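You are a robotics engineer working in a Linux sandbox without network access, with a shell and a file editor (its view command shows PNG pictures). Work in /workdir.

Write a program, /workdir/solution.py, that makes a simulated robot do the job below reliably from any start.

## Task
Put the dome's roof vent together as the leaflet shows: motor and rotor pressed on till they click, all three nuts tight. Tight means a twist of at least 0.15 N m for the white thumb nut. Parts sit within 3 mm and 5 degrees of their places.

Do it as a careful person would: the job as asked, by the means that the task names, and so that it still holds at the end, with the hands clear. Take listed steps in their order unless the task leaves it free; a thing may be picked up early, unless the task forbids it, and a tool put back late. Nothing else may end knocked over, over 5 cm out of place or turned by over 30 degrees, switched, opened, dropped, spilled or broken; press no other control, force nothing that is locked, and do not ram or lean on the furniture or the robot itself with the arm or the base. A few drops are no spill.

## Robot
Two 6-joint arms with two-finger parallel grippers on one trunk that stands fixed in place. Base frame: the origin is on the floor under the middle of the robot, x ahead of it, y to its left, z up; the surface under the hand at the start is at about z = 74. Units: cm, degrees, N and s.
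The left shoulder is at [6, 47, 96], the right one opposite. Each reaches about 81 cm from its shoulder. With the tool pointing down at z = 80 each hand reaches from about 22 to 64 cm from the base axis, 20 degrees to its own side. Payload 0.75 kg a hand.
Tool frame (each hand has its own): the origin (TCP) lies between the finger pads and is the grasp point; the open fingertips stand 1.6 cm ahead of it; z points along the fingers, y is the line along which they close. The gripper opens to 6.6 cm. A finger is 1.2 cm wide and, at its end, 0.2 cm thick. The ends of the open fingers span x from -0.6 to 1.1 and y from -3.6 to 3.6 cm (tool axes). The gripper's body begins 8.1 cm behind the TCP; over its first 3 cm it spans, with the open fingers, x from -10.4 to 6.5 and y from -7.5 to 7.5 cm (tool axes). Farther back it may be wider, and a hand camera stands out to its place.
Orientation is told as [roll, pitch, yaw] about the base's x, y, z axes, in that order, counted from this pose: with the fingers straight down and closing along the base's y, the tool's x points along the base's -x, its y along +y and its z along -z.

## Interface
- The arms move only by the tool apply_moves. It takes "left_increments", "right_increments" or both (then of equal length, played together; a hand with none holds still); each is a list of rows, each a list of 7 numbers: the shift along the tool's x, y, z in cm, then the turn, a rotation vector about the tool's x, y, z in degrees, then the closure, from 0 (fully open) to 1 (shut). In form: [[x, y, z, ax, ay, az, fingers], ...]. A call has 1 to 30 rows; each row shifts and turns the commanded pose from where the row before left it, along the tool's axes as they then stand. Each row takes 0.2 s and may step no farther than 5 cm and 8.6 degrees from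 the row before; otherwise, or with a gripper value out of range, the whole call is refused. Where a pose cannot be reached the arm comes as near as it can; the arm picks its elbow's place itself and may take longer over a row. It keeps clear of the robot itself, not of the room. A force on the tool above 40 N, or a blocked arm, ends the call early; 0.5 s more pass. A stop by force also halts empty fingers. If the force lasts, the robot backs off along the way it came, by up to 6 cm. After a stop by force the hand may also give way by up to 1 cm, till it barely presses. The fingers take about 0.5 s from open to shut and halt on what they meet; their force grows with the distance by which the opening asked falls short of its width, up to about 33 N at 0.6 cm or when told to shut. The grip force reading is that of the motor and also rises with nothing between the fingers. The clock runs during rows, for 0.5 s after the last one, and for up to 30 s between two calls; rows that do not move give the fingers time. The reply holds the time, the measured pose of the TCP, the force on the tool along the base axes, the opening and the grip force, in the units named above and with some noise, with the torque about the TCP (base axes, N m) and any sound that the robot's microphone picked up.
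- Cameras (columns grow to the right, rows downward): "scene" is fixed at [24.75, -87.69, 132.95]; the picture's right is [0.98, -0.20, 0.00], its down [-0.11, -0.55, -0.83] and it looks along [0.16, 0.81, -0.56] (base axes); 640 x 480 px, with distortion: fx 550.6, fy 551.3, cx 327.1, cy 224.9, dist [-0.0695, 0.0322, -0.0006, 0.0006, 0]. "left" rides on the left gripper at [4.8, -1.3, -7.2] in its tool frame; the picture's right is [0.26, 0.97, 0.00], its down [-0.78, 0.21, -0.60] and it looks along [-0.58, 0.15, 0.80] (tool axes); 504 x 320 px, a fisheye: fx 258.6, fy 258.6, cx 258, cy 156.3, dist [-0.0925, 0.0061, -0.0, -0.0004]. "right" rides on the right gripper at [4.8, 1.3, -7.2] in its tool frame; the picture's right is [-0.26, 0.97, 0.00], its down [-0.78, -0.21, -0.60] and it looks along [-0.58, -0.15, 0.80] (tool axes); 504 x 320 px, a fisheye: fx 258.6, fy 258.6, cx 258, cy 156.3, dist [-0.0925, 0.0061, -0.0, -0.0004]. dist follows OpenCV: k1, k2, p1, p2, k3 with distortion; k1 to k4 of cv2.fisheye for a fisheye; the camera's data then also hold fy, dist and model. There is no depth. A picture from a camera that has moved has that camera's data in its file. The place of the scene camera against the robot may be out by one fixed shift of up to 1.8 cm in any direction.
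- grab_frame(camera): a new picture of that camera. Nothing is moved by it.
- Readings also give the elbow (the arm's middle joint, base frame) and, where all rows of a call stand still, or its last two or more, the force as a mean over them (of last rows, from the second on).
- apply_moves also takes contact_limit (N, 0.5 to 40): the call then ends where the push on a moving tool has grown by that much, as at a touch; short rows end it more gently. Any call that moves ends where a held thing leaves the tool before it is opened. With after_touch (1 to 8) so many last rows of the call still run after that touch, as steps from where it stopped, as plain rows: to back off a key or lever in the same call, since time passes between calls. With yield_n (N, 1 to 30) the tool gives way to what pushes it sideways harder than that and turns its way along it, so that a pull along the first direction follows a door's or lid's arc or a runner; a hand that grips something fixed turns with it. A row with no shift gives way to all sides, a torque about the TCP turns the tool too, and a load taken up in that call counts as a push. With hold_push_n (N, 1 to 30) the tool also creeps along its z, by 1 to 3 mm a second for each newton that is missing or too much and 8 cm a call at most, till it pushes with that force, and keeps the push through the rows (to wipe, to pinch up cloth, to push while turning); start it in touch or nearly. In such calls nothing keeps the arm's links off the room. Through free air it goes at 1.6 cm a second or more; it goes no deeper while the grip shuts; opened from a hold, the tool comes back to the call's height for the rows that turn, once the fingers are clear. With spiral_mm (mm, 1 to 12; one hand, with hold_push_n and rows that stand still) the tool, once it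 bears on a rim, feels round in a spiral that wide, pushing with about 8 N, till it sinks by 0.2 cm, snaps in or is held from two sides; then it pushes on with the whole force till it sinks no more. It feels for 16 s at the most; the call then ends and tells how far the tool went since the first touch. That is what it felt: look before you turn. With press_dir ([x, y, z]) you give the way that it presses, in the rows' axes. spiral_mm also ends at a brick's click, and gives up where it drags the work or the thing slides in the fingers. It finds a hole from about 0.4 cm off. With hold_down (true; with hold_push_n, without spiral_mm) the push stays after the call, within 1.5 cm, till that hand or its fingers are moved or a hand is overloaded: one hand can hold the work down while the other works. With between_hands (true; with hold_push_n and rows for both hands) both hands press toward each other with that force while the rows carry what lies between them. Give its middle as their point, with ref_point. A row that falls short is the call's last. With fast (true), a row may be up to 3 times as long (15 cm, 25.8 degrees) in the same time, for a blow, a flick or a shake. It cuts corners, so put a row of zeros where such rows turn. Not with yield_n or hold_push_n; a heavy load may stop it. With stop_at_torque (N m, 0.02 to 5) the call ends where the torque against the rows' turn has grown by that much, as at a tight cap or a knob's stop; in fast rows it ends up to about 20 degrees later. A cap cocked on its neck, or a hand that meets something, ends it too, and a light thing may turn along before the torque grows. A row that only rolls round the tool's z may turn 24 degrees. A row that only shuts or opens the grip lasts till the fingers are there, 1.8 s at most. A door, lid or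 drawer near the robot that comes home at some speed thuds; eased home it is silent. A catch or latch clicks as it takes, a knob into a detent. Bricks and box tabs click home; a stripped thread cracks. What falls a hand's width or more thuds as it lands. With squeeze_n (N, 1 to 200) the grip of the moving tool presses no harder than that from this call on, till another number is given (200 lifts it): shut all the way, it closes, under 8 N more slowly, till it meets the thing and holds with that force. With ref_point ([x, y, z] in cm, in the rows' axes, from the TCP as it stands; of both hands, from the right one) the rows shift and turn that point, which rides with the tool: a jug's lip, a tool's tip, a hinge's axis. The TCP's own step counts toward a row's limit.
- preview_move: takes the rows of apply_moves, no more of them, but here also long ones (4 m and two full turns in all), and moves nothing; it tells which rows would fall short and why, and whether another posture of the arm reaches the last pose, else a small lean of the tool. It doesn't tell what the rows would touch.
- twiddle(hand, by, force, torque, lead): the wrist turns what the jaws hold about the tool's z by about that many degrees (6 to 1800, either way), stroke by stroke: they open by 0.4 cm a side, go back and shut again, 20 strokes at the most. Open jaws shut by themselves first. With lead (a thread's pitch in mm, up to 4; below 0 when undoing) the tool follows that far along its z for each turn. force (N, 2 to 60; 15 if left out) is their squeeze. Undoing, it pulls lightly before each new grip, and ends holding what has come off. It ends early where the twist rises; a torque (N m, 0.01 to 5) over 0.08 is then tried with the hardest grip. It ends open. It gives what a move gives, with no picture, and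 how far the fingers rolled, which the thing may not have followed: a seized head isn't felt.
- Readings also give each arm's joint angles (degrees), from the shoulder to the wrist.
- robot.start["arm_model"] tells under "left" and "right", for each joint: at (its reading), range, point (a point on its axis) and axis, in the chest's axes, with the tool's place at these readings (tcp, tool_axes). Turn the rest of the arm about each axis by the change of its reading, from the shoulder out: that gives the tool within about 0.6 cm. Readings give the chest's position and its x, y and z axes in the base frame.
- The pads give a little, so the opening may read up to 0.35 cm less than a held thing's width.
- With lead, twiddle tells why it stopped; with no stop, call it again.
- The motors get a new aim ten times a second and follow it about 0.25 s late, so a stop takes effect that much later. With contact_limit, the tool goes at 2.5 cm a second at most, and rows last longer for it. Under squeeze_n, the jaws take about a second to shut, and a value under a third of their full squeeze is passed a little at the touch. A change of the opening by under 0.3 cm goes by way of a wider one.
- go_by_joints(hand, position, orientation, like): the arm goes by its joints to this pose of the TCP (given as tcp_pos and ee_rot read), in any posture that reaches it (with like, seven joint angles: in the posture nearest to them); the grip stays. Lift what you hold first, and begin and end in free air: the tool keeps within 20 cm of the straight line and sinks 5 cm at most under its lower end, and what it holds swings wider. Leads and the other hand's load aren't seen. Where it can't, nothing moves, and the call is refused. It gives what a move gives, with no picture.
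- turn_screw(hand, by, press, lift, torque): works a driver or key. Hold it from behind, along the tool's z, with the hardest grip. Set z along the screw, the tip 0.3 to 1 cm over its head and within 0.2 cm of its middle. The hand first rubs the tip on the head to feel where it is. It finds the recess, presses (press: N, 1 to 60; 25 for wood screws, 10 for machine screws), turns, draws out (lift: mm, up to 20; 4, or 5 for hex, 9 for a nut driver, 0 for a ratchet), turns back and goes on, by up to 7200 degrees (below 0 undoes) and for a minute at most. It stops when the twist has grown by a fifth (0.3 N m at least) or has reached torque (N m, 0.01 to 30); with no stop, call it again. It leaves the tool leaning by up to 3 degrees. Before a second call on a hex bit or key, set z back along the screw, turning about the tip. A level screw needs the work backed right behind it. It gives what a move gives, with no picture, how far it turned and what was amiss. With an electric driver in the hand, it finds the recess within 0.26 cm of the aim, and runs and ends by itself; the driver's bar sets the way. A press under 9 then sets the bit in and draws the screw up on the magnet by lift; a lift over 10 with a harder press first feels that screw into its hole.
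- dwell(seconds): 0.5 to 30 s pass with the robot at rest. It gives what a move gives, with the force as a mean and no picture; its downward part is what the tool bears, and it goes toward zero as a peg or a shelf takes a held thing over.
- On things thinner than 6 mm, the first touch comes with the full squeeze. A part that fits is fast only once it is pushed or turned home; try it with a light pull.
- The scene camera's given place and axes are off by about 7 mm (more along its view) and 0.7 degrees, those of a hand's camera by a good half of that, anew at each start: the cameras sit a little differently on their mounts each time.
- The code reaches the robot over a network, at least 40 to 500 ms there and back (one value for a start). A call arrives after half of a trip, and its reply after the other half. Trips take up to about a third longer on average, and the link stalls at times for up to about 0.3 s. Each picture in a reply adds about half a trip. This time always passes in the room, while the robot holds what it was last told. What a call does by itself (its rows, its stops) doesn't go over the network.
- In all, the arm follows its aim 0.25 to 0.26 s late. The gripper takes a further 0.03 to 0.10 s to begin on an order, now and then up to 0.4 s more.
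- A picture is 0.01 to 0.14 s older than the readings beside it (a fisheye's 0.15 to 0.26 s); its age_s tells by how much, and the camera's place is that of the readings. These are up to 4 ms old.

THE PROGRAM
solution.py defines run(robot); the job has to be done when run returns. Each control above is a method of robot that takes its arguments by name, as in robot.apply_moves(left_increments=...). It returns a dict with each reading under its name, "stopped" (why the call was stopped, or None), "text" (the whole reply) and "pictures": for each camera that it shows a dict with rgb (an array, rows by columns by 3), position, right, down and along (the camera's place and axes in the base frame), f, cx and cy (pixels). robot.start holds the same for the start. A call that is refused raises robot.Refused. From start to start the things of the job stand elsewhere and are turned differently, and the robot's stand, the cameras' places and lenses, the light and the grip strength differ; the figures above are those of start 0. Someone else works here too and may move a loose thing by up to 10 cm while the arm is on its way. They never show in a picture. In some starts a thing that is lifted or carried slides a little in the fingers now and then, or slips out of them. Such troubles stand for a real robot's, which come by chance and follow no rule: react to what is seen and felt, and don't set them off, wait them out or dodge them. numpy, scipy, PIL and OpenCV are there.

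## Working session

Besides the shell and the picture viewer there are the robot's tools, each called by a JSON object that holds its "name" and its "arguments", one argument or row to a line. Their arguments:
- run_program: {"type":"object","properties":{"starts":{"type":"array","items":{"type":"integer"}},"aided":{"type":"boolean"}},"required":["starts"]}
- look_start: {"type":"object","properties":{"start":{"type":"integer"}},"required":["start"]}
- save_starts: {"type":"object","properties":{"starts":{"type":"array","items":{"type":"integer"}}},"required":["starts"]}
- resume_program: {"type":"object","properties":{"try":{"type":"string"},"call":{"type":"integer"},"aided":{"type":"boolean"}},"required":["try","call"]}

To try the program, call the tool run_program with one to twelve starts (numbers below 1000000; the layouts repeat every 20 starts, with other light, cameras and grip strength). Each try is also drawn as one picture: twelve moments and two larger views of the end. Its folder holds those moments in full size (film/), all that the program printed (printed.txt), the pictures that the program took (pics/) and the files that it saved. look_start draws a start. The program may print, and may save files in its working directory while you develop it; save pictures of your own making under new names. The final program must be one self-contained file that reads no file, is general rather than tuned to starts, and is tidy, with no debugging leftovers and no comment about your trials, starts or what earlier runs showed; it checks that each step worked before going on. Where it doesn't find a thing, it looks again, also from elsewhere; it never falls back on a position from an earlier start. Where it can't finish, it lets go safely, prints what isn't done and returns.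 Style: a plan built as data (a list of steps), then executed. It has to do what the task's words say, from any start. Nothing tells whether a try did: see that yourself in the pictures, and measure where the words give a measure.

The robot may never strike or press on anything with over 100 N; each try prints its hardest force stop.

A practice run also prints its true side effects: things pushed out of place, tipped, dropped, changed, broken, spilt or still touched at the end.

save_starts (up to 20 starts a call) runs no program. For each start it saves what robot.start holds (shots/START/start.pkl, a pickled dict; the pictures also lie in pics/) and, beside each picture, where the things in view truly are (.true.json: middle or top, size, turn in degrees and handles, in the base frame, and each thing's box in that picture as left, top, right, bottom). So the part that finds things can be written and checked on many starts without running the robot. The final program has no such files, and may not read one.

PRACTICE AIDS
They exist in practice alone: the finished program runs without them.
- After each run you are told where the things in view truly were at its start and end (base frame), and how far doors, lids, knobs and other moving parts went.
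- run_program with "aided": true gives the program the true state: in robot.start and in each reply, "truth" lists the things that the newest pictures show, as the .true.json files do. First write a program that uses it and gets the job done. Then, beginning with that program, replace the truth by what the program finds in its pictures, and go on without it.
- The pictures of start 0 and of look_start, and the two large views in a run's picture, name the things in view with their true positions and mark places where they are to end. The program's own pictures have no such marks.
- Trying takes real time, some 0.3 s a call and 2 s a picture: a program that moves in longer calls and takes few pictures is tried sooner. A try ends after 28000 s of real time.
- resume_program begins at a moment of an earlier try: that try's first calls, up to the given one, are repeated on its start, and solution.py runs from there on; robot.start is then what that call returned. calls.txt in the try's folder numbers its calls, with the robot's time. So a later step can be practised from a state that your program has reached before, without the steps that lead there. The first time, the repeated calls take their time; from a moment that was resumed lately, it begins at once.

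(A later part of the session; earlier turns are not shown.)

```bash
cd /workdir; ls; ls src dev runs; wc -l src/*.py; cat dev/opt.py; cat dev/build.py
```

```text
dev
pics
runs
shots
solution.py
src
start0
tab.py
dev:
all.py
base0.py
build.py
common.py
data.py
dims.pkl
dims.py
g1.py
hplaces.pkl
mont.py
opt.py
show.py
spy.py
src_v1
t1.py
t10.py
t11.py
t12.py
t13.py
t14.py
t15.py
t16.py
t17.py
t18.py
t2.py
t3.py
t4.py
t5.py
t6.py
t7.py
t8.py
t9.py
v.py
x1.py
x10.py
x11.py
x12.py
x13.py
x14.py
x2.py
x3.py
x4.py
x5.py
x6.py
x7.py
x8.py
x9.py
xlib.py

runs:
002_start1
003_start0
004_start0
005_start0
006_start0
007_start0
008_start0
008_start1
009_start0
009_start1
010_start1
011_start1
011_start2
012_start1
013_start1
014_start1
015_start1
016_start0
016_start1
017_start0
018_start0
018_start1
019_start0
020_start0
021_start22
021_start25
021_start26
021_start28
021_start31
021_start34
022_start0
022_start2
023_start0
023_start2
024_start0
024_start2
025_start0
025_start2

src:
a_geometry.py
b_picture.py
c_fit.py
d_parts.py
e_hand.py
f_job.py
  101 src/a_geometry.py
   56 src/b_picture.py
  197 src/c_fit.py
  200 src/d_parts.py
  261 src/e_hand.py
  554 src/f_job.py
 1369 total
ATTEMPTS = 2
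import sys,glob
parts=sorted(glob.glob('/workdir/src/*.py'))+['/workdir/dev/'+a for a in sys.argv[1:]]
open('/workdir/solution.py','w').write(''.join(open(f).read() for f in parts).rstrip()+'\n')
import py_compile;py_compile.compile('/workdir/solution.py',cfile='/tmp/x.pyc',doraise=True)
```

```bash
cd /workdir; cat src/f_job.py | head -420
```

```text
# ---------------------------------------------------------------- the job

VIEWS = {  # where each hand looks over the bench from: x, y, height above it, yaw
    "right": [(29, -22, 26, 15), (28, -6, 23, 30), (28, -36, 22, 15), (40, -30, 24, 15), (40, -10, 22, 30),
              (26, -14, 16, 40), (32, -1, 18, 60), (36, -22, 16, -10)],
    "left": [(28, 8, 24, -15), (40, 12, 20, -20)],
}
RESTS = {"right": (30, -36, 24, 20), "left": (27, 28, 23, -45)}
THREAD_PITCH, THREAD_TURNS, STROKE = 0.1, 6, 330
TIGHT = 0.34  # N m as read: twice what is asked, and the wrist's own friction


def station(x, y, height, yaw):
    return pose([x, y, TABLE + height], hand_axes(yaw))


def pinch(part, place, yaw, tilt):
    """The tool's pose for gripping a part that stands at place."""
    lean = swing(UP, place[:3, 2]) if lean_of(place) > 5 else np.eye(3)
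    fingertips = pose(turn([0, 0, yaw]) @ part.hold, hand_axes(yaw, tilt))
    return pose(place[:3, 3], lean) @ fingertips @ pose([-PAD_MIDDLE, 0, -FINGER_TIP])


class Job:
    """What is known of the bench, and the moves that put the vent together on it.

    `vent` is the shape of what has been built and `site` its pose; `loose` lists the parts that
    lie about, each with its pose, and `spots` all places where one has been seen lying.
    """

    def __init__(self, robot):
        self.right, self.left = Hand(robot, "right"), Hand(robot, "left")
        self.vent, self.site, self.site_from_left = HOUSING.shape, None, None
        self.wanted, self.loose, self.spots = [HOOD, SCREEN, ROTOR, MOTOR, NUT], [], []
        self.brought, self.turned = None, {}

    # getting about

    def crowding(self, points, margin, but=None):
        """How deep points lie under the tops of the things that stand within margin of them."""
        depth = 0.0
        for part, place in self.loose + [(HOUSING, self.site)] * (self.site is not None):
            near = norm(points[:, :2] - place[:2, 3]) < part.radius + margin
            if near.any() and (but is None or apart(place, but) > part.radius):
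                depth = max(depth, place[2, 3] + part.height + margin - points[near, 2].min())
        return depth

    def travel(self, hand, target):
        """Takes a hand to a pose, over whatever stands on the way."""
        path, bulk = [hand.tool] + between(hand.tool, target, 2.8, 7), hand.bulk(max(hand.width, hand.opening))
        lacks = [max(self.crowding(points, 2.0), TABLE + 4.5 - points[:, 2].min()) for points in (apply(tool, bulk) for tool in path)]
        order = np.arange(len(path))
        lifts = np.max(lacks - 2.0 * np.abs(order - order[:, None]), 1)
        hand.move(*[shifted(tool, lift * UP) for tool, lift in zip(path, lifts)], target)

    def rest(self, hand):
        if apart(hand.tool, station(*RESTS[hand.side])) > 3:
            self.travel(hand, station(*RESTS[hand.side]))

    def make_room_for(self, hand):
        self.rest(self.left if hand is self.right else self.right)

    # looking for things

    def views(self, hands):
        """Pictures of the bench from one place after another."""
        for hand in hands:
            self.make_room_for(hand)
            if not hand.load:
                hand.opening = FULL_WIDTH
            for view in VIEWS[hand.side]:
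                self.travel(hand, station(*view))
                yield hand.look()

    def notice(self, picture):
        """Notes where a picture shows loose parts."""
        for part in self.wanted:
            for place in (upright(fit.place) for fit in sightings(picture, part)):
                if apart(place, self.site) > HOUSING.radius:
                    self.forget(part, place)
                    self.loose.append((part, place))
                    self.spots += [place] * all(apart(place, spot) > 2 for spot in self.spots)

    def forget(self, part, place):
        self.loose = [(kind, where) for kind, where in self.loose
                      if kind is not part or (part is NUT and apart(where, place) > 2.5)]

    def find_vent(self):
        """Finds the housing, with what is on it, and looks at it from close above."""
        if self.site is not None and self.overlook():
            return
        topped = HOOD not in self.wanted
        for picture in self.views([self.right]):
            spots = [spot - HOOD.seat * UP for spot in hints(picture, HOOD, HOOD.seat, 2)] if topped else []
            for fit in sightings(picture, HOUSING, self.vent, spots):
                self.site = self.as_before(upright(fit.place))
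                if self.overlook():
                    return
        raise Trouble("the housing was not found")

    def as_before(self, site):
        """A pose of the housing, turned by thirds so that each stud keeps its number."""
        change = 0 if self.site is None else bearing(site[:3, 0]) - bearing(self.site[:3, 0])
        return site @ pose(rotation=turn([0, 0, wrap(change, 120) - change]))

    def overlook(self):
        """Measures the vent from above and levels the right hand on it; tells whether it was there."""
        hand = self.right
        self.make_room_for(hand)
        yaw = hand.facing(self.site)
        above = (pose(self.site[:3, 3] + 16 * UP - back * heading(yaw), hand_axes(yaw)) for back in range(4, 30))
        self.travel(hand, next(filter(hand.reaches, above)))
        sight = Sight(hand.look(), self.vent)
        fit = track(sight, self.site, [2, 2, 1, 3, 3, 4], 40)
        if fit.score > HOUSING.least:
            self.site = hand.level(Fit([sight], fit.place, [2, 2, 1, 3, 3, 4]).place)
        return fit.score > HOUSING.least

    def seek(self, part):
        """Where a part of this kind lies."""
        def known():
            return [place for kind, place in self.loose if kind is part]
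        if not known():
            for picture in self.views([self.right, self.left]):
                self.notice(picture)
                if known():
                    break
            else:
                raise Trouble(f"no {part.name} was found")
        return min(known(), key=lambda place: norm(place[:3, 3] - self.right.arm.shoulder))

    def survey(self):
        self.find_vent()
        for picture in self.views([self.right]):
            self.notice(picture)
            if len(self.loose) >= len(self.wanted) + len(STUDS) - 1:
                break

    # picking up and putting down

    def approach(self, hand, part, place):
        """The cost, yaw and tilt of a hand's best way to grip a part."""
        bulk, ways = hand.bulk(part.opening), [(np.inf, 0, 0)]
        for aside in range(-75, 76, 15):
            yaw = hand.facing(place) + aside
            for tilt in range(0, 50, 2):
                tool = pinch(part, place, yaw, tilt)
                if hand.reaches(tool):
                    crowding = sum(min(self.crowding(apply(tool, bulk), margin, place), 1) for margin in (-0.8, 0, 0.6))
                    ways.append((tilt + 0.05 * abs(aside) + 10 * crowding, yaw, tilt))
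                    break
        return min(ways)

    def fetch(self, part):
        """Gets a part into the right hand; one that lies too far off is first put nearer."""
        while not self.right.load:
            place = self.seek(part)
            _, yaw, tilt = self.approach(self.right, part, place)
            if tilt <= part.most_tilt and self.right.reaches(pinch(part, place, yaw, tilt)):
                self.take(self.right, part, place)
            else:
                hand = min(self.right, self.left, key=lambda hand: self.approach(hand, part, place))
                self.take(hand, part, place)
                self.put_down(hand)

    def take(self, hand, part, place):
        cost, yaw, tilt = self.approach(hand, part, place)
        self.forget(part, place)
        if cost == np.inf:
            raise Trouble(f"the {part.name} lies out of reach")
        self.make_room_for(hand)
        hand.opening = part.opening
        self.travel(hand, shifted(pinch(part, place, yaw, tilt), 6 * UP))
        place = next((fit.place for fit in sightings(hand.look(), part, near=[place[:3, 3]]) if apart(fit.place, place) < 2.5), None)
        if place is None:
            raise Trouble(f"the {part.name} was no longer where it had been seen")
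        while tilt < 50 and not hand.reaches(pinch(part, place, yaw, tilt)):
            tilt += 1
        for lift, within in ((2.2, 0.2), (0, 0.1), (0, 0.1)):
            hand.settle(shifted(pinch(part, place, yaw, tilt), lift * UP), within, 1.5 * within)
            fit = track(Sight(hand.look(), part.shape), place, part.spread(0.6, 2), 16)
            if fit.score < 0.8 * part.least or apart(fit.place, place) > 1:
                raise Trouble(f"the {part.name} was lost from sight as the hand came down")
            place = fit.place
            miss = hand.miss(pinch(part, place, yaw, tilt))
            if norm(miss[:2]) < 0.2 and abs(miss[2]) < 0.25:
                break
        hand.grip(0)
        if abs(hand.width - part.width) > min(0.35, 0.6 * part.width):
            raise Trouble(f"the fingers did not close on the {part.name}")
        hand.load, hand.grasp = part, inverse(hand.tool) @ place
        self.check_load(hand, hand.look())

    def check_load(self, hand, picture):
        """Measures how the part sits in the fingers now; gives its pose."""
        part, sight = hand.load, Sight(picture, hand.load.shape, covers=[(HOUSING.shape, self.site)])
        fit = Fit([sight], hand.tool @ hand.grasp, part.spread(0.15, 1), (4, 3, 2, 2))
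        slid = track(sight, hand.tool @ hand.grasp, part.spread(0.6, 6), 24, (10, 7, 5, 3, 2, 2))
        if slid.score > max(fit.score + 0.08, 0.6):
            fit = slid
        if fit.score < 0.4:
            raise Trouble(f"the {part.name} was not seen to sit well in the fingers")
        hand.grasp = inverse(hand.tool) @ fit.place
        return fit.place

    def holding_at(self, hand, position, yaw):
        """The tool's pose, turned to yaw, in which its load stands upright at a position."""
        axes = hand.grasp[:3, :3].T
        return pose(position, turn([0, 0, yaw + 90 - bearing(axes[:, 1])])) @ inverse(hand.grasp)

    def put_down(self, hand):
        """Stands the held part on a free spot that the right hand reaches well."""
        part, bulk = hand.load, hand.bulk(hand.load.opening)

        def cost(place):
            tool = self.holding_at(hand, place[:3, 3], hand.facing(place))
            again = shifted(pinch(part, place, self.right.facing(place), part.most_tilt), 2 * heading(self.right.facing(place)))
            crowding = sum(min(self.crowding(apply(tool, bulk), margin), 1) for margin in (-0.8, 0, 1, 2))
            return 1000 * (not hand.reaches(tool)) + 100 * (not self.right.reaches(again)) + 50 * crowding + apart(place, hand.tool)
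        spots = [spot[:2, 3] for spot in self.spots]
        place = min((pose([*(one + share * (other - one)), TABLE]) for one in spots for other in spots for share in (0.25, 0.5)), key=cost)
        tool = self.holding_at(hand, place[:3, 3], hand.facing(place))
        self.travel(hand, shifted(tool, 2 * UP))
        hand.settle(shifted(tool, 1.0 * UP), 0.3, 0.3)
        self.touch_down(hand)
        place = upright(hand.tool @ hand.grasp)
        self.let_go(hand, 5)
        self.loose.append((part, place))

    def touch_down(self, hand):
        """Lowers a hand until something bears it."""
        for _ in range(8):
            before = hand.tool[2, 3]
            hand.bear(7)
            if before - hand.tool[2, 3] < 0.15:
                return

    def let_go(self, hand, lift):
        """Opens the fingers a little where they are, and draws them off."""
        hand.bear(0)
        hand.grip(min(hand.width + 1.4, FULL_WIDTH))
        hand.move(shifted(hand.tool, 2 * UP), shifted(hand.tool, lift * UP), step=1.5)

    # fitting

    def see_vent(self, picture, part, place):
        """Measures the vent in a picture of the right camera, in which a part at place hides some of it."""
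        fit = track(Sight(picture, self.vent, covers=[(part.cover, place)]), upright(self.site), [1, 1, 0.5, 1, 1, 4], 24)
        if fit.score < 0.42:
            raise Trouble("the housing was not seen where it had stood")
        self.site = self.right.level(fit.place)
        picture.camera = self.right.tool @ self.right.mount

    def gauge(self):
        """Looks at the held part and the vent together; gives the part's pose in the vent's frame."""
        hand = self.right
        picture = hand.look()
        held = self.check_load(hand, picture)
        if hand.load is HOOD:
            sits = self.side_view(inverse(self.site) @ held)
            if sits is None:
                raise Trouble("the hood and the housing were not both seen from the side")
            self.site = held @ inverse(sits)
        else:
            self.see_vent(picture, hand.load, held)
        return inverse(self.site) @ hand.tool @ hand.grasp

    def stand_by(self):
        """Brings the left camera to where it sees under the hood, which hides the studs from the right one."""
        hand, yaw = self.left, self.left.facing(self.site)
        beside = (pose(self.site[:3, 3] + 10 * UP - back * heading(yaw - 10), hand_axes(yaw - 15, 25)) for back in range(15, 40))
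        target = next(filter(hand.reaches, beside))
        if apart(hand.tool, target) > 3:
            hand.opening, self.site_from_left = FULL_WIDTH, upright(self.site)
            self.travel(hand, target)

    def side_view(self, guess):
        """The hood's pose in the vent's frame as the left camera sees it."""
        picture, spread, reaches = self.left.look(), [1.5, 1.5, 1.5, 4, 4, 4], (10, 7, 5, 3, 2, 2)
        hood = track(Sight(picture, HOOD.shape), self.site_from_left @ guess, spread, 40, reaches)
        below = Sight(picture, WITH_SCREEN, covers=[(HOOD.shape, hood.place)])
        vent = best(track(below, start, spread, 24) for start in (self.site_from_left, hood.place @ inverse(guess)))
        if hood.score < HOOD.least or vent.score < 0.5:
            return None
        self.site_from_left = self.left.level(vent.place)
        return inverse(vent.place) @ hood.place

    def over(self, spot, z, yaw):
        """The right tool's pose that has its load at height z over a spot of the vent, the hand turned to about yaw."""
        hand = self.right
        tool = self.holding_at(hand, apply(self.site, spot + z * UP), yaw)
        if hand.load is HOOD:
            thirds = round(bearing((inverse(self.site) @ tool @ hand.grasp)[:3, 0]) / 120)
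            return self.site @ pose(z * UP, turn([0, 0, 120 * thirds])) @ inverse(hand.grasp)
        if hand.load is NUT:
            return pose(apply(self.site, spot + z * UP), hand_axes(yaw)) @ pose(-hand.grasp[:3, 3])
        return tool

    def insert(self, spot, yaw, depth):
        """Lowers the held part till it is in by depth; where it lands on an edge, lifts it and aims anew."""
        hand, part = self.right, self.right.load
        self.gauge()
        hand.settle(self.over(spot, part.entry + 1.2, yaw), 0.2, 0.3)
        for attempt in range(8):
            aim = spot + 0.05 * np.sqrt(max(attempt - 1, 0)) * heading(137 * attempt)
            for within in (0.1, 0.1, 0.14):
                miss = self.gauge()[:3, 3] - aim - (part.entry + 0.4) * UP
                if norm(miss[:2]) < within and abs(miss[2]) < 0.25:
                    break
                hand.settle(self.over(aim, part.entry + 0.4, yaw), 0.07)
            target = self.over(aim, part.entry - depth - 0.25, yaw)
            hand.trim(target, hand.miss(target)[2], free=False)
            sits = self.gauge()
            if sits[2, 3] < part.entry - 0.5 * depth and norm(sits[:2, 3] - spot[:2]) < 0.25:
                return
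            hand.move(self.over(spot, part.entry + 1.0, yaw), step=1)
        raise Trouble(f"the {part.name} did not go in")

    def between_studs(self):
        """The right hand's yaw at which its fingers open between the studs."""
        facing = self.right.facing(self.site)
        return facing + wrap(bearing(self.site[:3, 0]) + 30 - facing, 120)

    def sits(self, part):
        """Looks for a part on the middle of the vent; gives its pose in the vent's frame, or None."""
        if part is HOOD:
            self.stand_by()
            return self.side_view(pose(HOOD.seat * UP))
        hand, yaw = self.right, self.between_studs()
        hand.opening = FULL_WIDTH
        self.travel(hand, pose(self.site[:3, 3] + 12 * UP - 1.5 * heading(yaw), hand_axes(yaw)))
        picture = hand.look()
        self.see_vent(picture, part, self.site @ pose(part.seat * UP))
        sight = Sight(picture, part.shape, covers=[(HOUSING.shape, self.site)])
        seats = spun(self.site @ pose(part.seat * UP), part.period)
        fit = best(Fit([sight], seat, [0.02, 0.02, 0.1, 0.3, 0.3, 10 if part.period else 0.1], (4, 3, 2, 2)) for seat in seats)
        if fit.score < 0.5:
            fit = recognise(sight, apply(self.site, part.entry * UP), part.period)
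        return inverse(self.site) @ fit.place if fit.score > 0.5 else None

    def press_home(self, top):
        """Presses on the middle of the vent with the fingertips till it clicks."""
        hand, yaw = self.right, self.between_studs()

        def fingertips(z):
            return pose(apply(self.site, z * UP), hand_axes(yaw)) @ pose([-PAD_MIDDLE, 0, -FINGER_TIP])
        hand.opening = 1.1
        hand.settle(fingertips(top + 1.6), 0.15, 0.3)
        hand.settle(fingertips(top + 0.6), 0.08)
        hand.trim(fingertips(top), hand.miss(fingertips(top))[2], free=False)
        self.bear_till_click()
        hand.move(hand.tool, shifted(hand.tool, 4 * UP), step=1.5)

    def bear_till_click(self):
        for force in (8, 12, 16, 20, 24, 28):
            if self.right.clicks <= 0 and self.right.force[2] < 32:
                self.right.bear(force)

    def set_on(self, part):
        """Brings a part to the middle of the vent, pushes it down into place and lets go."""
        hand = self.right
        self.fetch(part)
        yaw = hand.facing(self.site) + 25 if part is HOOD else self.between_studs()
        self.brought, hand.clicks = part, 0
        self.travel(hand, self.over(np.zeros(3), STUD_TOP + 2, yaw))
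        if part is HOOD:
            self.stand_by()
        self.insert(np.zeros(3), yaw, 0.25 if part is MOTOR else 0.6)
        self.touch_down(hand)
        if part is MOTOR:
            self.bear_till_click()
        self.let_go(hand, 5)

    def mount(self, part, top, built):
        """Puts a part on the middle of the vent; one with a top to press on is pressed till it clicks."""
        def centred():
            return sits is not None and norm(sits[:2, 3]) < 0.3 and lean_of(sits) < 4 and sits[2, 3] < part.entry - 0.2
        sits = self.sits(part) if self.brought is part else None
        if not centred():
            if sits is not None:
                self.take(self.right, part, self.site @ sits)
            self.set_on(part)
            sits = self.sits(part)
        if top and centred() and self.right.clicks <= 0:
            self.press_home(sits[2, 3] + top)
            sits = self.sits(part)
        if not centred() or abs(sits[2, 3] - part.seat) > 0.35:
            raise Trouble(f"the {part.name} was not seen in its seat")
        if top and self.right.clicks <= 0:
            raise Trouble(f"the {part.name} did not click")
        self.vent = built
        self.wanted.remove(part)

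    # nuts

    def stroke_start(self, stud):
        """The hand's yaw over a stud from which the wrist can roll farthest clockwise."""
        return self.right.facing(self.site @ pose(STUDS[stud])) + STROKE / 2

    def nut_place(self, stud):
        """Where the nut on a stud should be after the turns it has had."""
        height = NUT.seat + THREAD_PITCH * max(THREAD_TURNS - self.turned[stud] / 360, 0)
        return upright(self.site @ pose(STUDS[stud] + height * UP))

    def see_nut(self, stud):
        """Measures the vent; tells whether there is a nut on this stud."""
        picture = self.right.look()
        self.see_vent(picture, NUT, self.nut_place(stud))
        return track(Sight(picture, NUT.shape), self.nut_place(stud), [0.1, 0.1, 0.3, 1, 1, 0.1], 4).score > 0.45

    def start_nut(self, stud):
        """Sets a nut on a stud."""
        hand = self.right
        self.fetch(NUT)
        self.travel(hand, self.over(STUDS[stud], STUD_TOP + 3, self.stroke_start(stud) - STROKE / 2))
        hand.roll(-STROKE / 2 - hand.joints[5])
        self.turned[stud] = 0
        self.insert(STUDS[stud], self.stroke_start(stud), 0.28)

    def return_to_nut(self, stud):
```

```bash
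cd /workdir; sed -n 420,560p src/f_job.py; cat src/e_hand.py
```

```text
    def return_to_nut(self, stud):
        """Brings the empty hand over a stud; tells whether a nut is on it."""
        self.right.opening = NUT.opening
        self.travel(self.right, shifted(pinch(NUT, self.nut_place(stud), self.stroke_start(stud) - STROKE / 2, 0), 4 * UP))
        self.right.roll(-STROKE / 2 - self.right.joints[5])
        if self.see_nut(stud):
            return True
        self.right.roll(-self.right.joints[5])
        return False

    def regrip_nut(self, stud):
        """Lets go of the nut, rolls the wrist back and grips it again."""
        hand = self.right
        hand.bear(0)
        hand.grip(NUT.opening)
        hand.roll(-STROKE / 2 - hand.joints[5])
        for _ in range(4):
            if not self.see_nut(stud):
                raise Trouble("the nut was not seen on its stud")
            target = pinch(NUT, self.nut_place(stud), self.stroke_start(stud), 0)
            far = norm(hand.miss(target)[:3]) > 0.7
            hand.settle(target, 0.15)
            if not far:
                break
        hand.grip(0)
        if abs(hand.width - NUT.width) > 0.3:
            raise Trouble("the fingers did not close on the nut")
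        hand.load, hand.grasp = NUT, inverse(hand.tool) @ self.nut_place(stud)
        hand.grasp[1, 3] = 0

    def stroke(self, stud):
        """Turns the held nut as far as the wrist goes, slowly near the thread's end; tells whether it came tight.

        The hand bears down meanwhile, so that the housing does not turn along.
        """
        hand, first, tight = self.right, self.right.joints[5], False
        easy = min(360 * THREAD_TURNS - 80 - self.turned[stud], STROKE / 2 - first)
        if easy > 10:
            hand.bear(7)
            hand.roll(easy, stop_at_torque=0.25)
        while not tight and hand.joints[5] < STROKE / 2 - 20:
            hand.bear(13)
            if not hand.roll(STROKE / 2 - 10 - hand.joints[5], 3, stop_at_torque=0.15):
                tight = self.wring()
        self.turned[stud] += hand.joints[5] - first
        return tight

    def wring(self):
        """Raises the twist on the held nut little by little; tells whether the nut stood the full measure."""
        hand = self.right
        hand.bear(13)
        for _ in range(10):
            hand.roll(0.7)
            if hand.twist > TIGHT:
                hand.call("dwell", seconds=0.5)
                if hand.twist > TIGHT - 0.04:
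                    return True
        return False

    def fasten(self, stud):
        """Screws a nut onto a stud, stroke by stroke, till it is tight."""
        if stud not in self.turned or not self.return_to_nut(stud):
            self.start_nut(stud)
            self.stroke(stud)
        for _ in range(THREAD_TURNS + 4):
            self.regrip_nut(stud)
            if self.stroke(stud) and self.gauge()[2, 3] < NUT.seat + 0.3 and self.right.grasp[2, 3] > FINGER_TIP + 0.1:
                self.let_go(self.right, 5)
                self.right.roll(-self.right.joints[5])
                return
        raise Trouble("the nut did not come tight")

    # when things go wrong

    def is_in(self, hand):
        """Whether the held part has entered its place on the vent."""
        at = (inverse(self.site) @ hand.tool @ hand.grasp)[:3, 3]
        spots = STUDS if hand.load is NUT else [np.zeros(3)]
        return at[2] < hand.load.entry - 0.15 and any(norm((at - spot)[:2]) < 0.5 for spot in spots)

    def recover(self):
        """Leaves both hands empty and above everything."""
        for hand in (self.left, self.right):
            if hand.load and not self.is_in(hand):
                hand.move(shifted(hand.tool, 3 * UP), step=1)
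            elif hand.tool[2, 3] < TABLE + 12:
                self.let_go(hand, 5)
            if abs(hand.joints[5]) > 90:
                hand.roll(-hand.joints[5])
            if hand.load:
                self.make_room_for(hand)
                self.put_down(hand)

    def withdraw(self):
        self.recover()
        self.rest(self.left)
        self.rest(self.right)


PLAN = [
    ("find the housing and the parts", Job.survey, ()),
    ("press the motor into its cup till it clicks", Job.mount, (MOTOR, MOTOR_TOP, WITH_MOTOR)),
    ("press the rotor onto the shaft till it clicks", Job.mount, (ROTOR, HUB_TOP, WITH_ROTOR)),
    ("set the screen on its ledge", Job.mount, (SCREEN, None, WITH_SCREEN)),
    ("set the hood on the studs", Job.mount, (HOOD, None, WITH_HOOD)),
    ("screw the first nut tight", Job.fasten, (2,)),
    ("screw the second nut tight", Job.fasten, (1,)),
    ("screw the third nut tight", Job.fasten, (0,)),
    ("take the hands clear", Job.withdraw, ()),
]
ATTEMPTS = 6


def carry_out(job, name, action, arguments):
    """Tries a step until it has worked; tells whether it did."""
    for attempt in range(ATTEMPTS):
        try:
            if attempt:
                job.recover()
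                job.find_vent()
            action(job, *arguments)
            return True
        except Trouble as trouble:
            print(f"{name}: {trouble}")
    return False


def run(robot):
    job = Job(robot)
    for index, step in enumerate(PLAN):
        if not carry_out(job, *step):
            print("Not done: " + "; ".join(name for name, _, _ in PLAN[index:]))
            carry_out(job, *PLAN[-1])
            return
    print("The vent is put together.")
# ---------------------------------------------------------------- the hands

FULL_WIDTH = 6.6
FINGER_TIP = 1.6
PAD_MIDDLE = 0.37
WRIST_LENGTH = 20.0
ARM_REACH = 58.0
STIFFNESS = 15.0  # N for each cm by which the tool is told to go below what it rests on
USUAL_LAG = np.array([[-0.2, -1.7, -0.45, -0.3, -0.35, -0.3], [0.2, 0.2, 0.55, 0.3, 0.3, 0.3]])
FINGER_HULLS = [  # x, distance outward from the pad, z
    [(-0.12, 0, 1.6), (0.86, 0, 1.6), (0.86, 0.22, 1.6), (-1.3, 0.32, -1.7), (1.51, 0.32, -1.7), (1.51, 1.65, -1.7)],
    [(-1.3, 0.32, -1.7), (1.51, 0.32, -1.7), (1.51, 1.65, -1.7), (-2.3, 0.6, -4.4), (2.05, 0.6, -4.4), (2.05, 2.8, -4.4)],
    [(-2.3, 0.6, -4.4), (2.5, 0.65, -4.4), (2.52, 2.8, -4.25), (3.0, 0.7, -5.3), (3.0, 2.9, -5.3),
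     (-2.9, 0.6, -7.0), (2.0, 0.6, -7.5), (2.0, 4.0, -7.0), (-2.9, 4.0, -7.0)],
]
GRIPPER_BODY = [(x, y, -8.1) for x in (-10.4, -6, 6.5) for y in (-2.5, 2.5)] + [(x, y, -8.1) for x in (-3, 3) for y in (-7.5, 7.5)]


class Trouble(Exception):
    """Something did not go as it should have."""


def fingers_shape(width):
    shape = Shape()
    for side in (1, -1):
        back_root, back_tip, tip_back, tip_front, front_tip, front_root = (
            (x, side * (width / 2 + y), z) for x, y, z in (
                (-2.2, 0.57, -4.17), (-0.18, 0.012, 1.43), (0.1, 0, FINGER_TIP), (0.7, 0, FINGER_TIP),
                (0.89, 0.29, 1.43), (1.505, 1.64, -1.67)))
        shape.line(back_root, back_tip, side, 16).line(tip_back, tip_front, side, 6).line(front_tip, front_root, side, 16)
    return shape


def finger_hulls(width):
    """The corners, in the tool's frame, of the convex pieces of both fingers."""
    return [(np.array(hull) + [0, width / 2, 0]) * [1, side, 1] for hull in FINGER_HULLS for side in (1, -1)]


class Arm:
    """The kinematics of one arm."""

    def __init__(self, model, chest):
        self.live = [index for index, (low, high) in enumerate(model["range"]) if high > low]
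        self.rest = np.array(model["at"])[self.live]
        self.points = apply(chest, np.array(model["point"])[self.live])
        self.axes = unit(np.array(model["axis"])[self.live] @ chest[:3, :3].T)
        self.home = chest @ pose(model["tcp"], Rotation.from_matrix(np.array(model["tool_axes"]).T).as_matrix())
        self.shoulder = self.points[1]

    def forward(self, joints):
        """The tool's pose and its change per degree of each joint."""
        frame, axes, points = np.eye(4), [], []
        rotations = Rotation.from_rotvec(self.axes * np.radians(joints - self.rest)[:, None]).as_matrix()
        for axis, point, rotation in zip(self.axes, self.points, rotations):
            axes.append(frame[:3, :3] @ axis)
            points.append(apply(frame, point))
            frame = frame @ pose(point - rotation @ point, rotation)
        frame = frame @ self.home
        return frame, np.hstack([np.radians(np.cross(axes, frame[:3, 3] - np.array(points))), axes]).T

    def solve(self, target, joints):
        for _ in range(60):
            frame, jacobian = self.forward(joints)
            step = np.linalg.solve(jacobian.T @ jacobian + 1e-5 * np.eye(6), jacobian.T @ gap(target, frame))
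            joints = joints + step * min(1, 10 / max(np.abs(step).max(), 1e-9))
            if np.abs(step).max() < 1e-3:
                break
        return joints


class Hand:
    """One arm with its gripper and camera.

    Its joints truly stand at their readings plus `bias`, and friction leaves each behind its
    command by `lag[0]` when it turns one way and by `lag[1]` the other way. Both are learnt on the go.
    `load` is the part in its fingers and `grasp` the pose of that part in the tool's frame.
    """

    def __init__(self, robot, side):
        start = robot.start
        self.robot, self.side = robot, side
        self.arm = Arm(start["arm_model"][side], pose(start["chest position"], np.array(start["chest axes"]).T))
        self.bias, self.bias_spread = np.zeros(6), np.diag([0.5, 1.0, 1.0, 2.0, 2.0, 0.5]) ** 2
        self.lag = USUAL_LAG
        self.load, self.grasp, self.clicks = None, np.eye(4), 0
        self.read(start)
        self.command = self.arm.forward(self.joints)[0]
        self.opening = self.width
        picture = Picture(start["pictures"][side])
        self.mount = self.given_mount = inverse(self.command) @ picture.camera
        self.calibrated = self.calibrate(picture)

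    def read(self, reply):
        """Notes the readings of a reply."""
        axes = Rotation.from_euler("xyz", reply[self.side + "_ee_rot"], degrees=True).as_matrix() @ FINGERS_DOWN
        joints = np.array(reply[self.side + "_joint angles"])[self.arm.live]
        self.joints = self.arm.solve(pose(reply[self.side + "_tcp_pos"], axes), joints)
        self.width = reply[self.side + "_width"]
        self.force = np.array(reply[self.side + "_ft_force"])
        self.twist = -float(np.array(reply[self.side + "_torque"]) @ axes[:, 2])

    @property
    def tool(self):
        return self.arm.forward(self.joints + self.bias)[0]

    def facing(self, place):
        """The direction in which the arm points when it reaches for a place."""
        return bearing(place[:3, 3] - self.arm.shoulder)

    def reaches(self, tool):
        """Whether the arm gets to a pose and to a little above it."""
        wrist = apply(tool, [0, 0, -WRIST_LENGTH]) - self.arm.shoulder
        return 16 < norm(wrist) < ARM_REACH and norm(wrist + 6 * UP) < ARM_REACH

    def bulk(self, width):
        """Points, in the tool's frame, that bound the gripper and its load from below."""
        points = [GRIPPER_BODY, *finger_hulls(width)]
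        if self.load:
            points.append(apply(self.grasp, [self.load.radius * heading(angle) for angle in range(0, 360, 20)]))
        return np.concatenate(points)

    # seeing

    def look(self):
        """A new picture from the hand's camera, with the fingers masked."""
        picture = Picture(self.call("grab_frame", camera=self.side)["pictures"][self.side])
        self.joints = self.arm.solve(picture.camera @ inverse(self.given_mount), self.joints)
        if not self.calibrated and not self.load:
            self.calibrated = self.calibrate(picture)
        picture.camera = self.tool @ self.mount
        self.mask_fingers(picture)
        return picture

    def mask_fingers(self, picture):
        mask = np.zeros_like(picture.usable)
        for corners in finger_hulls(self.width):
            points = corners + np.linspace(0, 1, 5)[:, None, None, None] * (corners[:, None] - corners)
            pixels = picture.project(apply(inverse(self.mount), points.reshape(-1, 3)))
            cv2.fillConvexPoly(mask, cv2.convexHull(np.round(pixels).astype(np.int32)), 1)
        picture.usable[cv2.dilate(mask, np.ones((7, 7), np.uint8)) > 0] = 0

    def calibrate(self, picture):
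        """Finds how the camera sits on its mount from the outlines of the empty fingers."""
        sight = Sight(picture, fingers_shape(self.width), self.mount)
        starts = [sweep(sight, pose(depth * self.mount[:3, 2]), 24) for depth in np.arange(-1.2, 1.3, 0.3)]
        fits = [Fit([sight], start, [0.4, 0.4, 0.4, 0.3, 0.3, 0.3], expected=np.eye(4))
                for _, start in sorted(starts, key=lambda found: -found[0])[:3]]
        best = max(fits, key=lambda fit: fit.score)
        if best.score > 0.75:
            self.mount = inverse(best.place) @ self.mount
        return best.score > 0.75

    def level(self, place):
        """Corrects the bias so that a thing seen at place stands flat on the table; gives its new pose."""
        tool, jacobian = self.arm.forward(self.joints + self.bias)
        jacobian[:3] += np.radians(np.cross(jacobian[3:].T, place[:3, 3] - tool[:3, 3])).T
        miss = np.append(TABLE - place[2, 3], gap(upright(place), place)[3:5])
        slopes, spread = jacobian[2:5], self.bias_spread + np.diag([0, 0.1, 0.15, 0.4, 0.4, 0]) ** 2
        gain = spread @ slopes.T @ np.linalg.inv(slopes @ spread @ slopes.T + np.diag([0.1, 0.3, 0.3]) ** 2)
        self.bias, self.bias_spread = self.bias + gain @ miss, spread - gain @ slopes @ spread
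        return self.tool @ inverse(tool) @ place

    # moving

    def call(self, control, **arguments):
        """Runs one of the robot's controls and notes what it read and heard."""
        reply = getattr(self.robot, control)(**arguments)
        heard = str(reply.get("heard"))
        self.clicks += ("snap" in heard or "click" in heard) - ("pop" in heard)
        if self.side + "_tcp_pos" in reply:
            self.read(reply)
        return reply

    def play(self, steps, **options):
        """Plays steps of the tool as rows; gives the reason if they were cut short."""
        closure = float(np.clip(1 - self.opening / FULL_WIDTH, 0, 1))
        rows = [np.round([*step[:3, 3], *turn_of(step), closure], 5).tolist() for step in steps]
        for first in range(0, len(rows), 30):
            reply = self.call("apply_moves", **{self.side + "_increments": rows[first:first + 30]}, **options)
            reason = reply["stopped"] or next((key for key in reply if "out of reach" in key), None)
            if reason:
                self.command = self.arm.forward(self.joints)[0]
                return reason
        return None

    def send(self, commands, **options):
        """Takes the commanded pose through a list of poses."""
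        steps = [inverse(before) @ after for before, after in zip([self.command] + commands, commands)]
        self.command = commands[-1]
        reason = self.play(steps, **options)
        if self.load and (self.width < 0.4 * self.load.width or "left the tool" in str(reason)):
            lost, self.load = self.load, None
            raise Trouble(f"the {lost.name} left the fingers")
        if reason:
            raise Trouble(f"the {self.side} hand was stopped ({reason})")

    def follow(self, path, free=True):
        """Takes the joints along a path, commanding each ahead of its friction."""
        commands = [self.command]
        for before, after in zip([self.joints] + path, path):
            forward = np.clip((after - before) * len(path) / 0.1 + 0.5, 0, 1)
            command = self.arm.forward(after + self.lag[0] + forward * (self.lag[1] - self.lag[0]))[0]
            commands += between(commands[-1], command, 4.8, 8.4)
        self.send(commands[1:])
        if free and self.force[2] > 22:
            raise Trouble(f"the {self.side} hand came down on something")
        if free:
            short = np.clip(path[-1] - self.joints, -1, 1)
            learnt = self.lag + short * (0.1 + 0.2 * np.array([1 - forward, forward]))
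            self.lag = np.sort(np.clip(learnt, USUAL_LAG - 1.5, USUAL_LAG + 1.5), 0)

    def move(self, *targets, step=3.5, free=True):
        """Goes in straight lines through the targets, at step cm a row."""
        frames, path = [self.tool], [self.joints]
        for target in targets:
            frames += between(frames[-1], target, step, 7.5)
        for frame in frames[1:]:
            path.append(self.arm.solve(frame, path[-1] + self.bias) - self.bias)
        self.follow(path[1:], free)

    def miss(self, target):
        """How far the tool is from a pose, as the shift and turn of its load."""
        point = pose(self.grasp[:3, 3] if self.load else FINGER_TIP * UP)
        return gap(target @ point, self.tool @ point)

    def trim(self, target, rise=0.0, free=True):
        """Takes up a small sideways miss with the wrist, which sticks less, while the arm only rises or sinks."""
        joints = self.arm.solve(shifted(self.tool, rise * UP), self.joints + self.bias)
        weights = np.array([1, 1, 0.1])
        slopes, miss = self.arm.forward(joints)[1][[0, 1, 5], 3:] * weights[:, None], self.miss(target)[[0, 1, 5]] * weights
        wrist = np.append(np.zeros(3), np.linalg.solve(slopes.T @ slopes + 0.002 * np.eye(3), 0.9 * slopes.T @ miss))
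        self.follow(list(np.linspace(self.joints, joints - self.bias, int(abs(rise) / 0.2) + 2)[1:] + wrist), free)

    def settle(self, target, within, height=0.15):
        """Goes to a pose, and again until the readings agree with it."""
        for _ in range(6):
            miss = self.miss(target)
            if abs(miss[2]) > height or norm(miss[:2]) > max(0.3, within) or norm(miss[3:]) > 1.2:
                self.move(target, step=1.5)
            elif norm(miss[:2]) > within:
                self.trim(target)
            else:
                return

    def bear(self, force):
        """Pushes down with about this force."""
        self.move(shifted(self.tool, -force / STIFFNESS * UP), step=0.25, free=False)

    def roll(self, angle, rate=23.5, **options):
        """Rolls the tool about the axis of its load, or its own; tells whether it got all the way."""
        count = int(abs(angle) / rate) + 1
        pivot = np.append(self.grasp[:2, 3], 0) if self.load else np.zeros(3)
        self.command = self.command @ pose(pivot, turn([0, 0, angle])) @ pose(-pivot)
        return not self.play([pose(rotation=turn([0, 0, angle / count]))] * count, ref_point=pivot.tolist(), **options)

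    def grip(self, width):
        """Opens or shuts the fingers to a width."""
        self.opening, self.load = width, None
        self.send([self.command])
```

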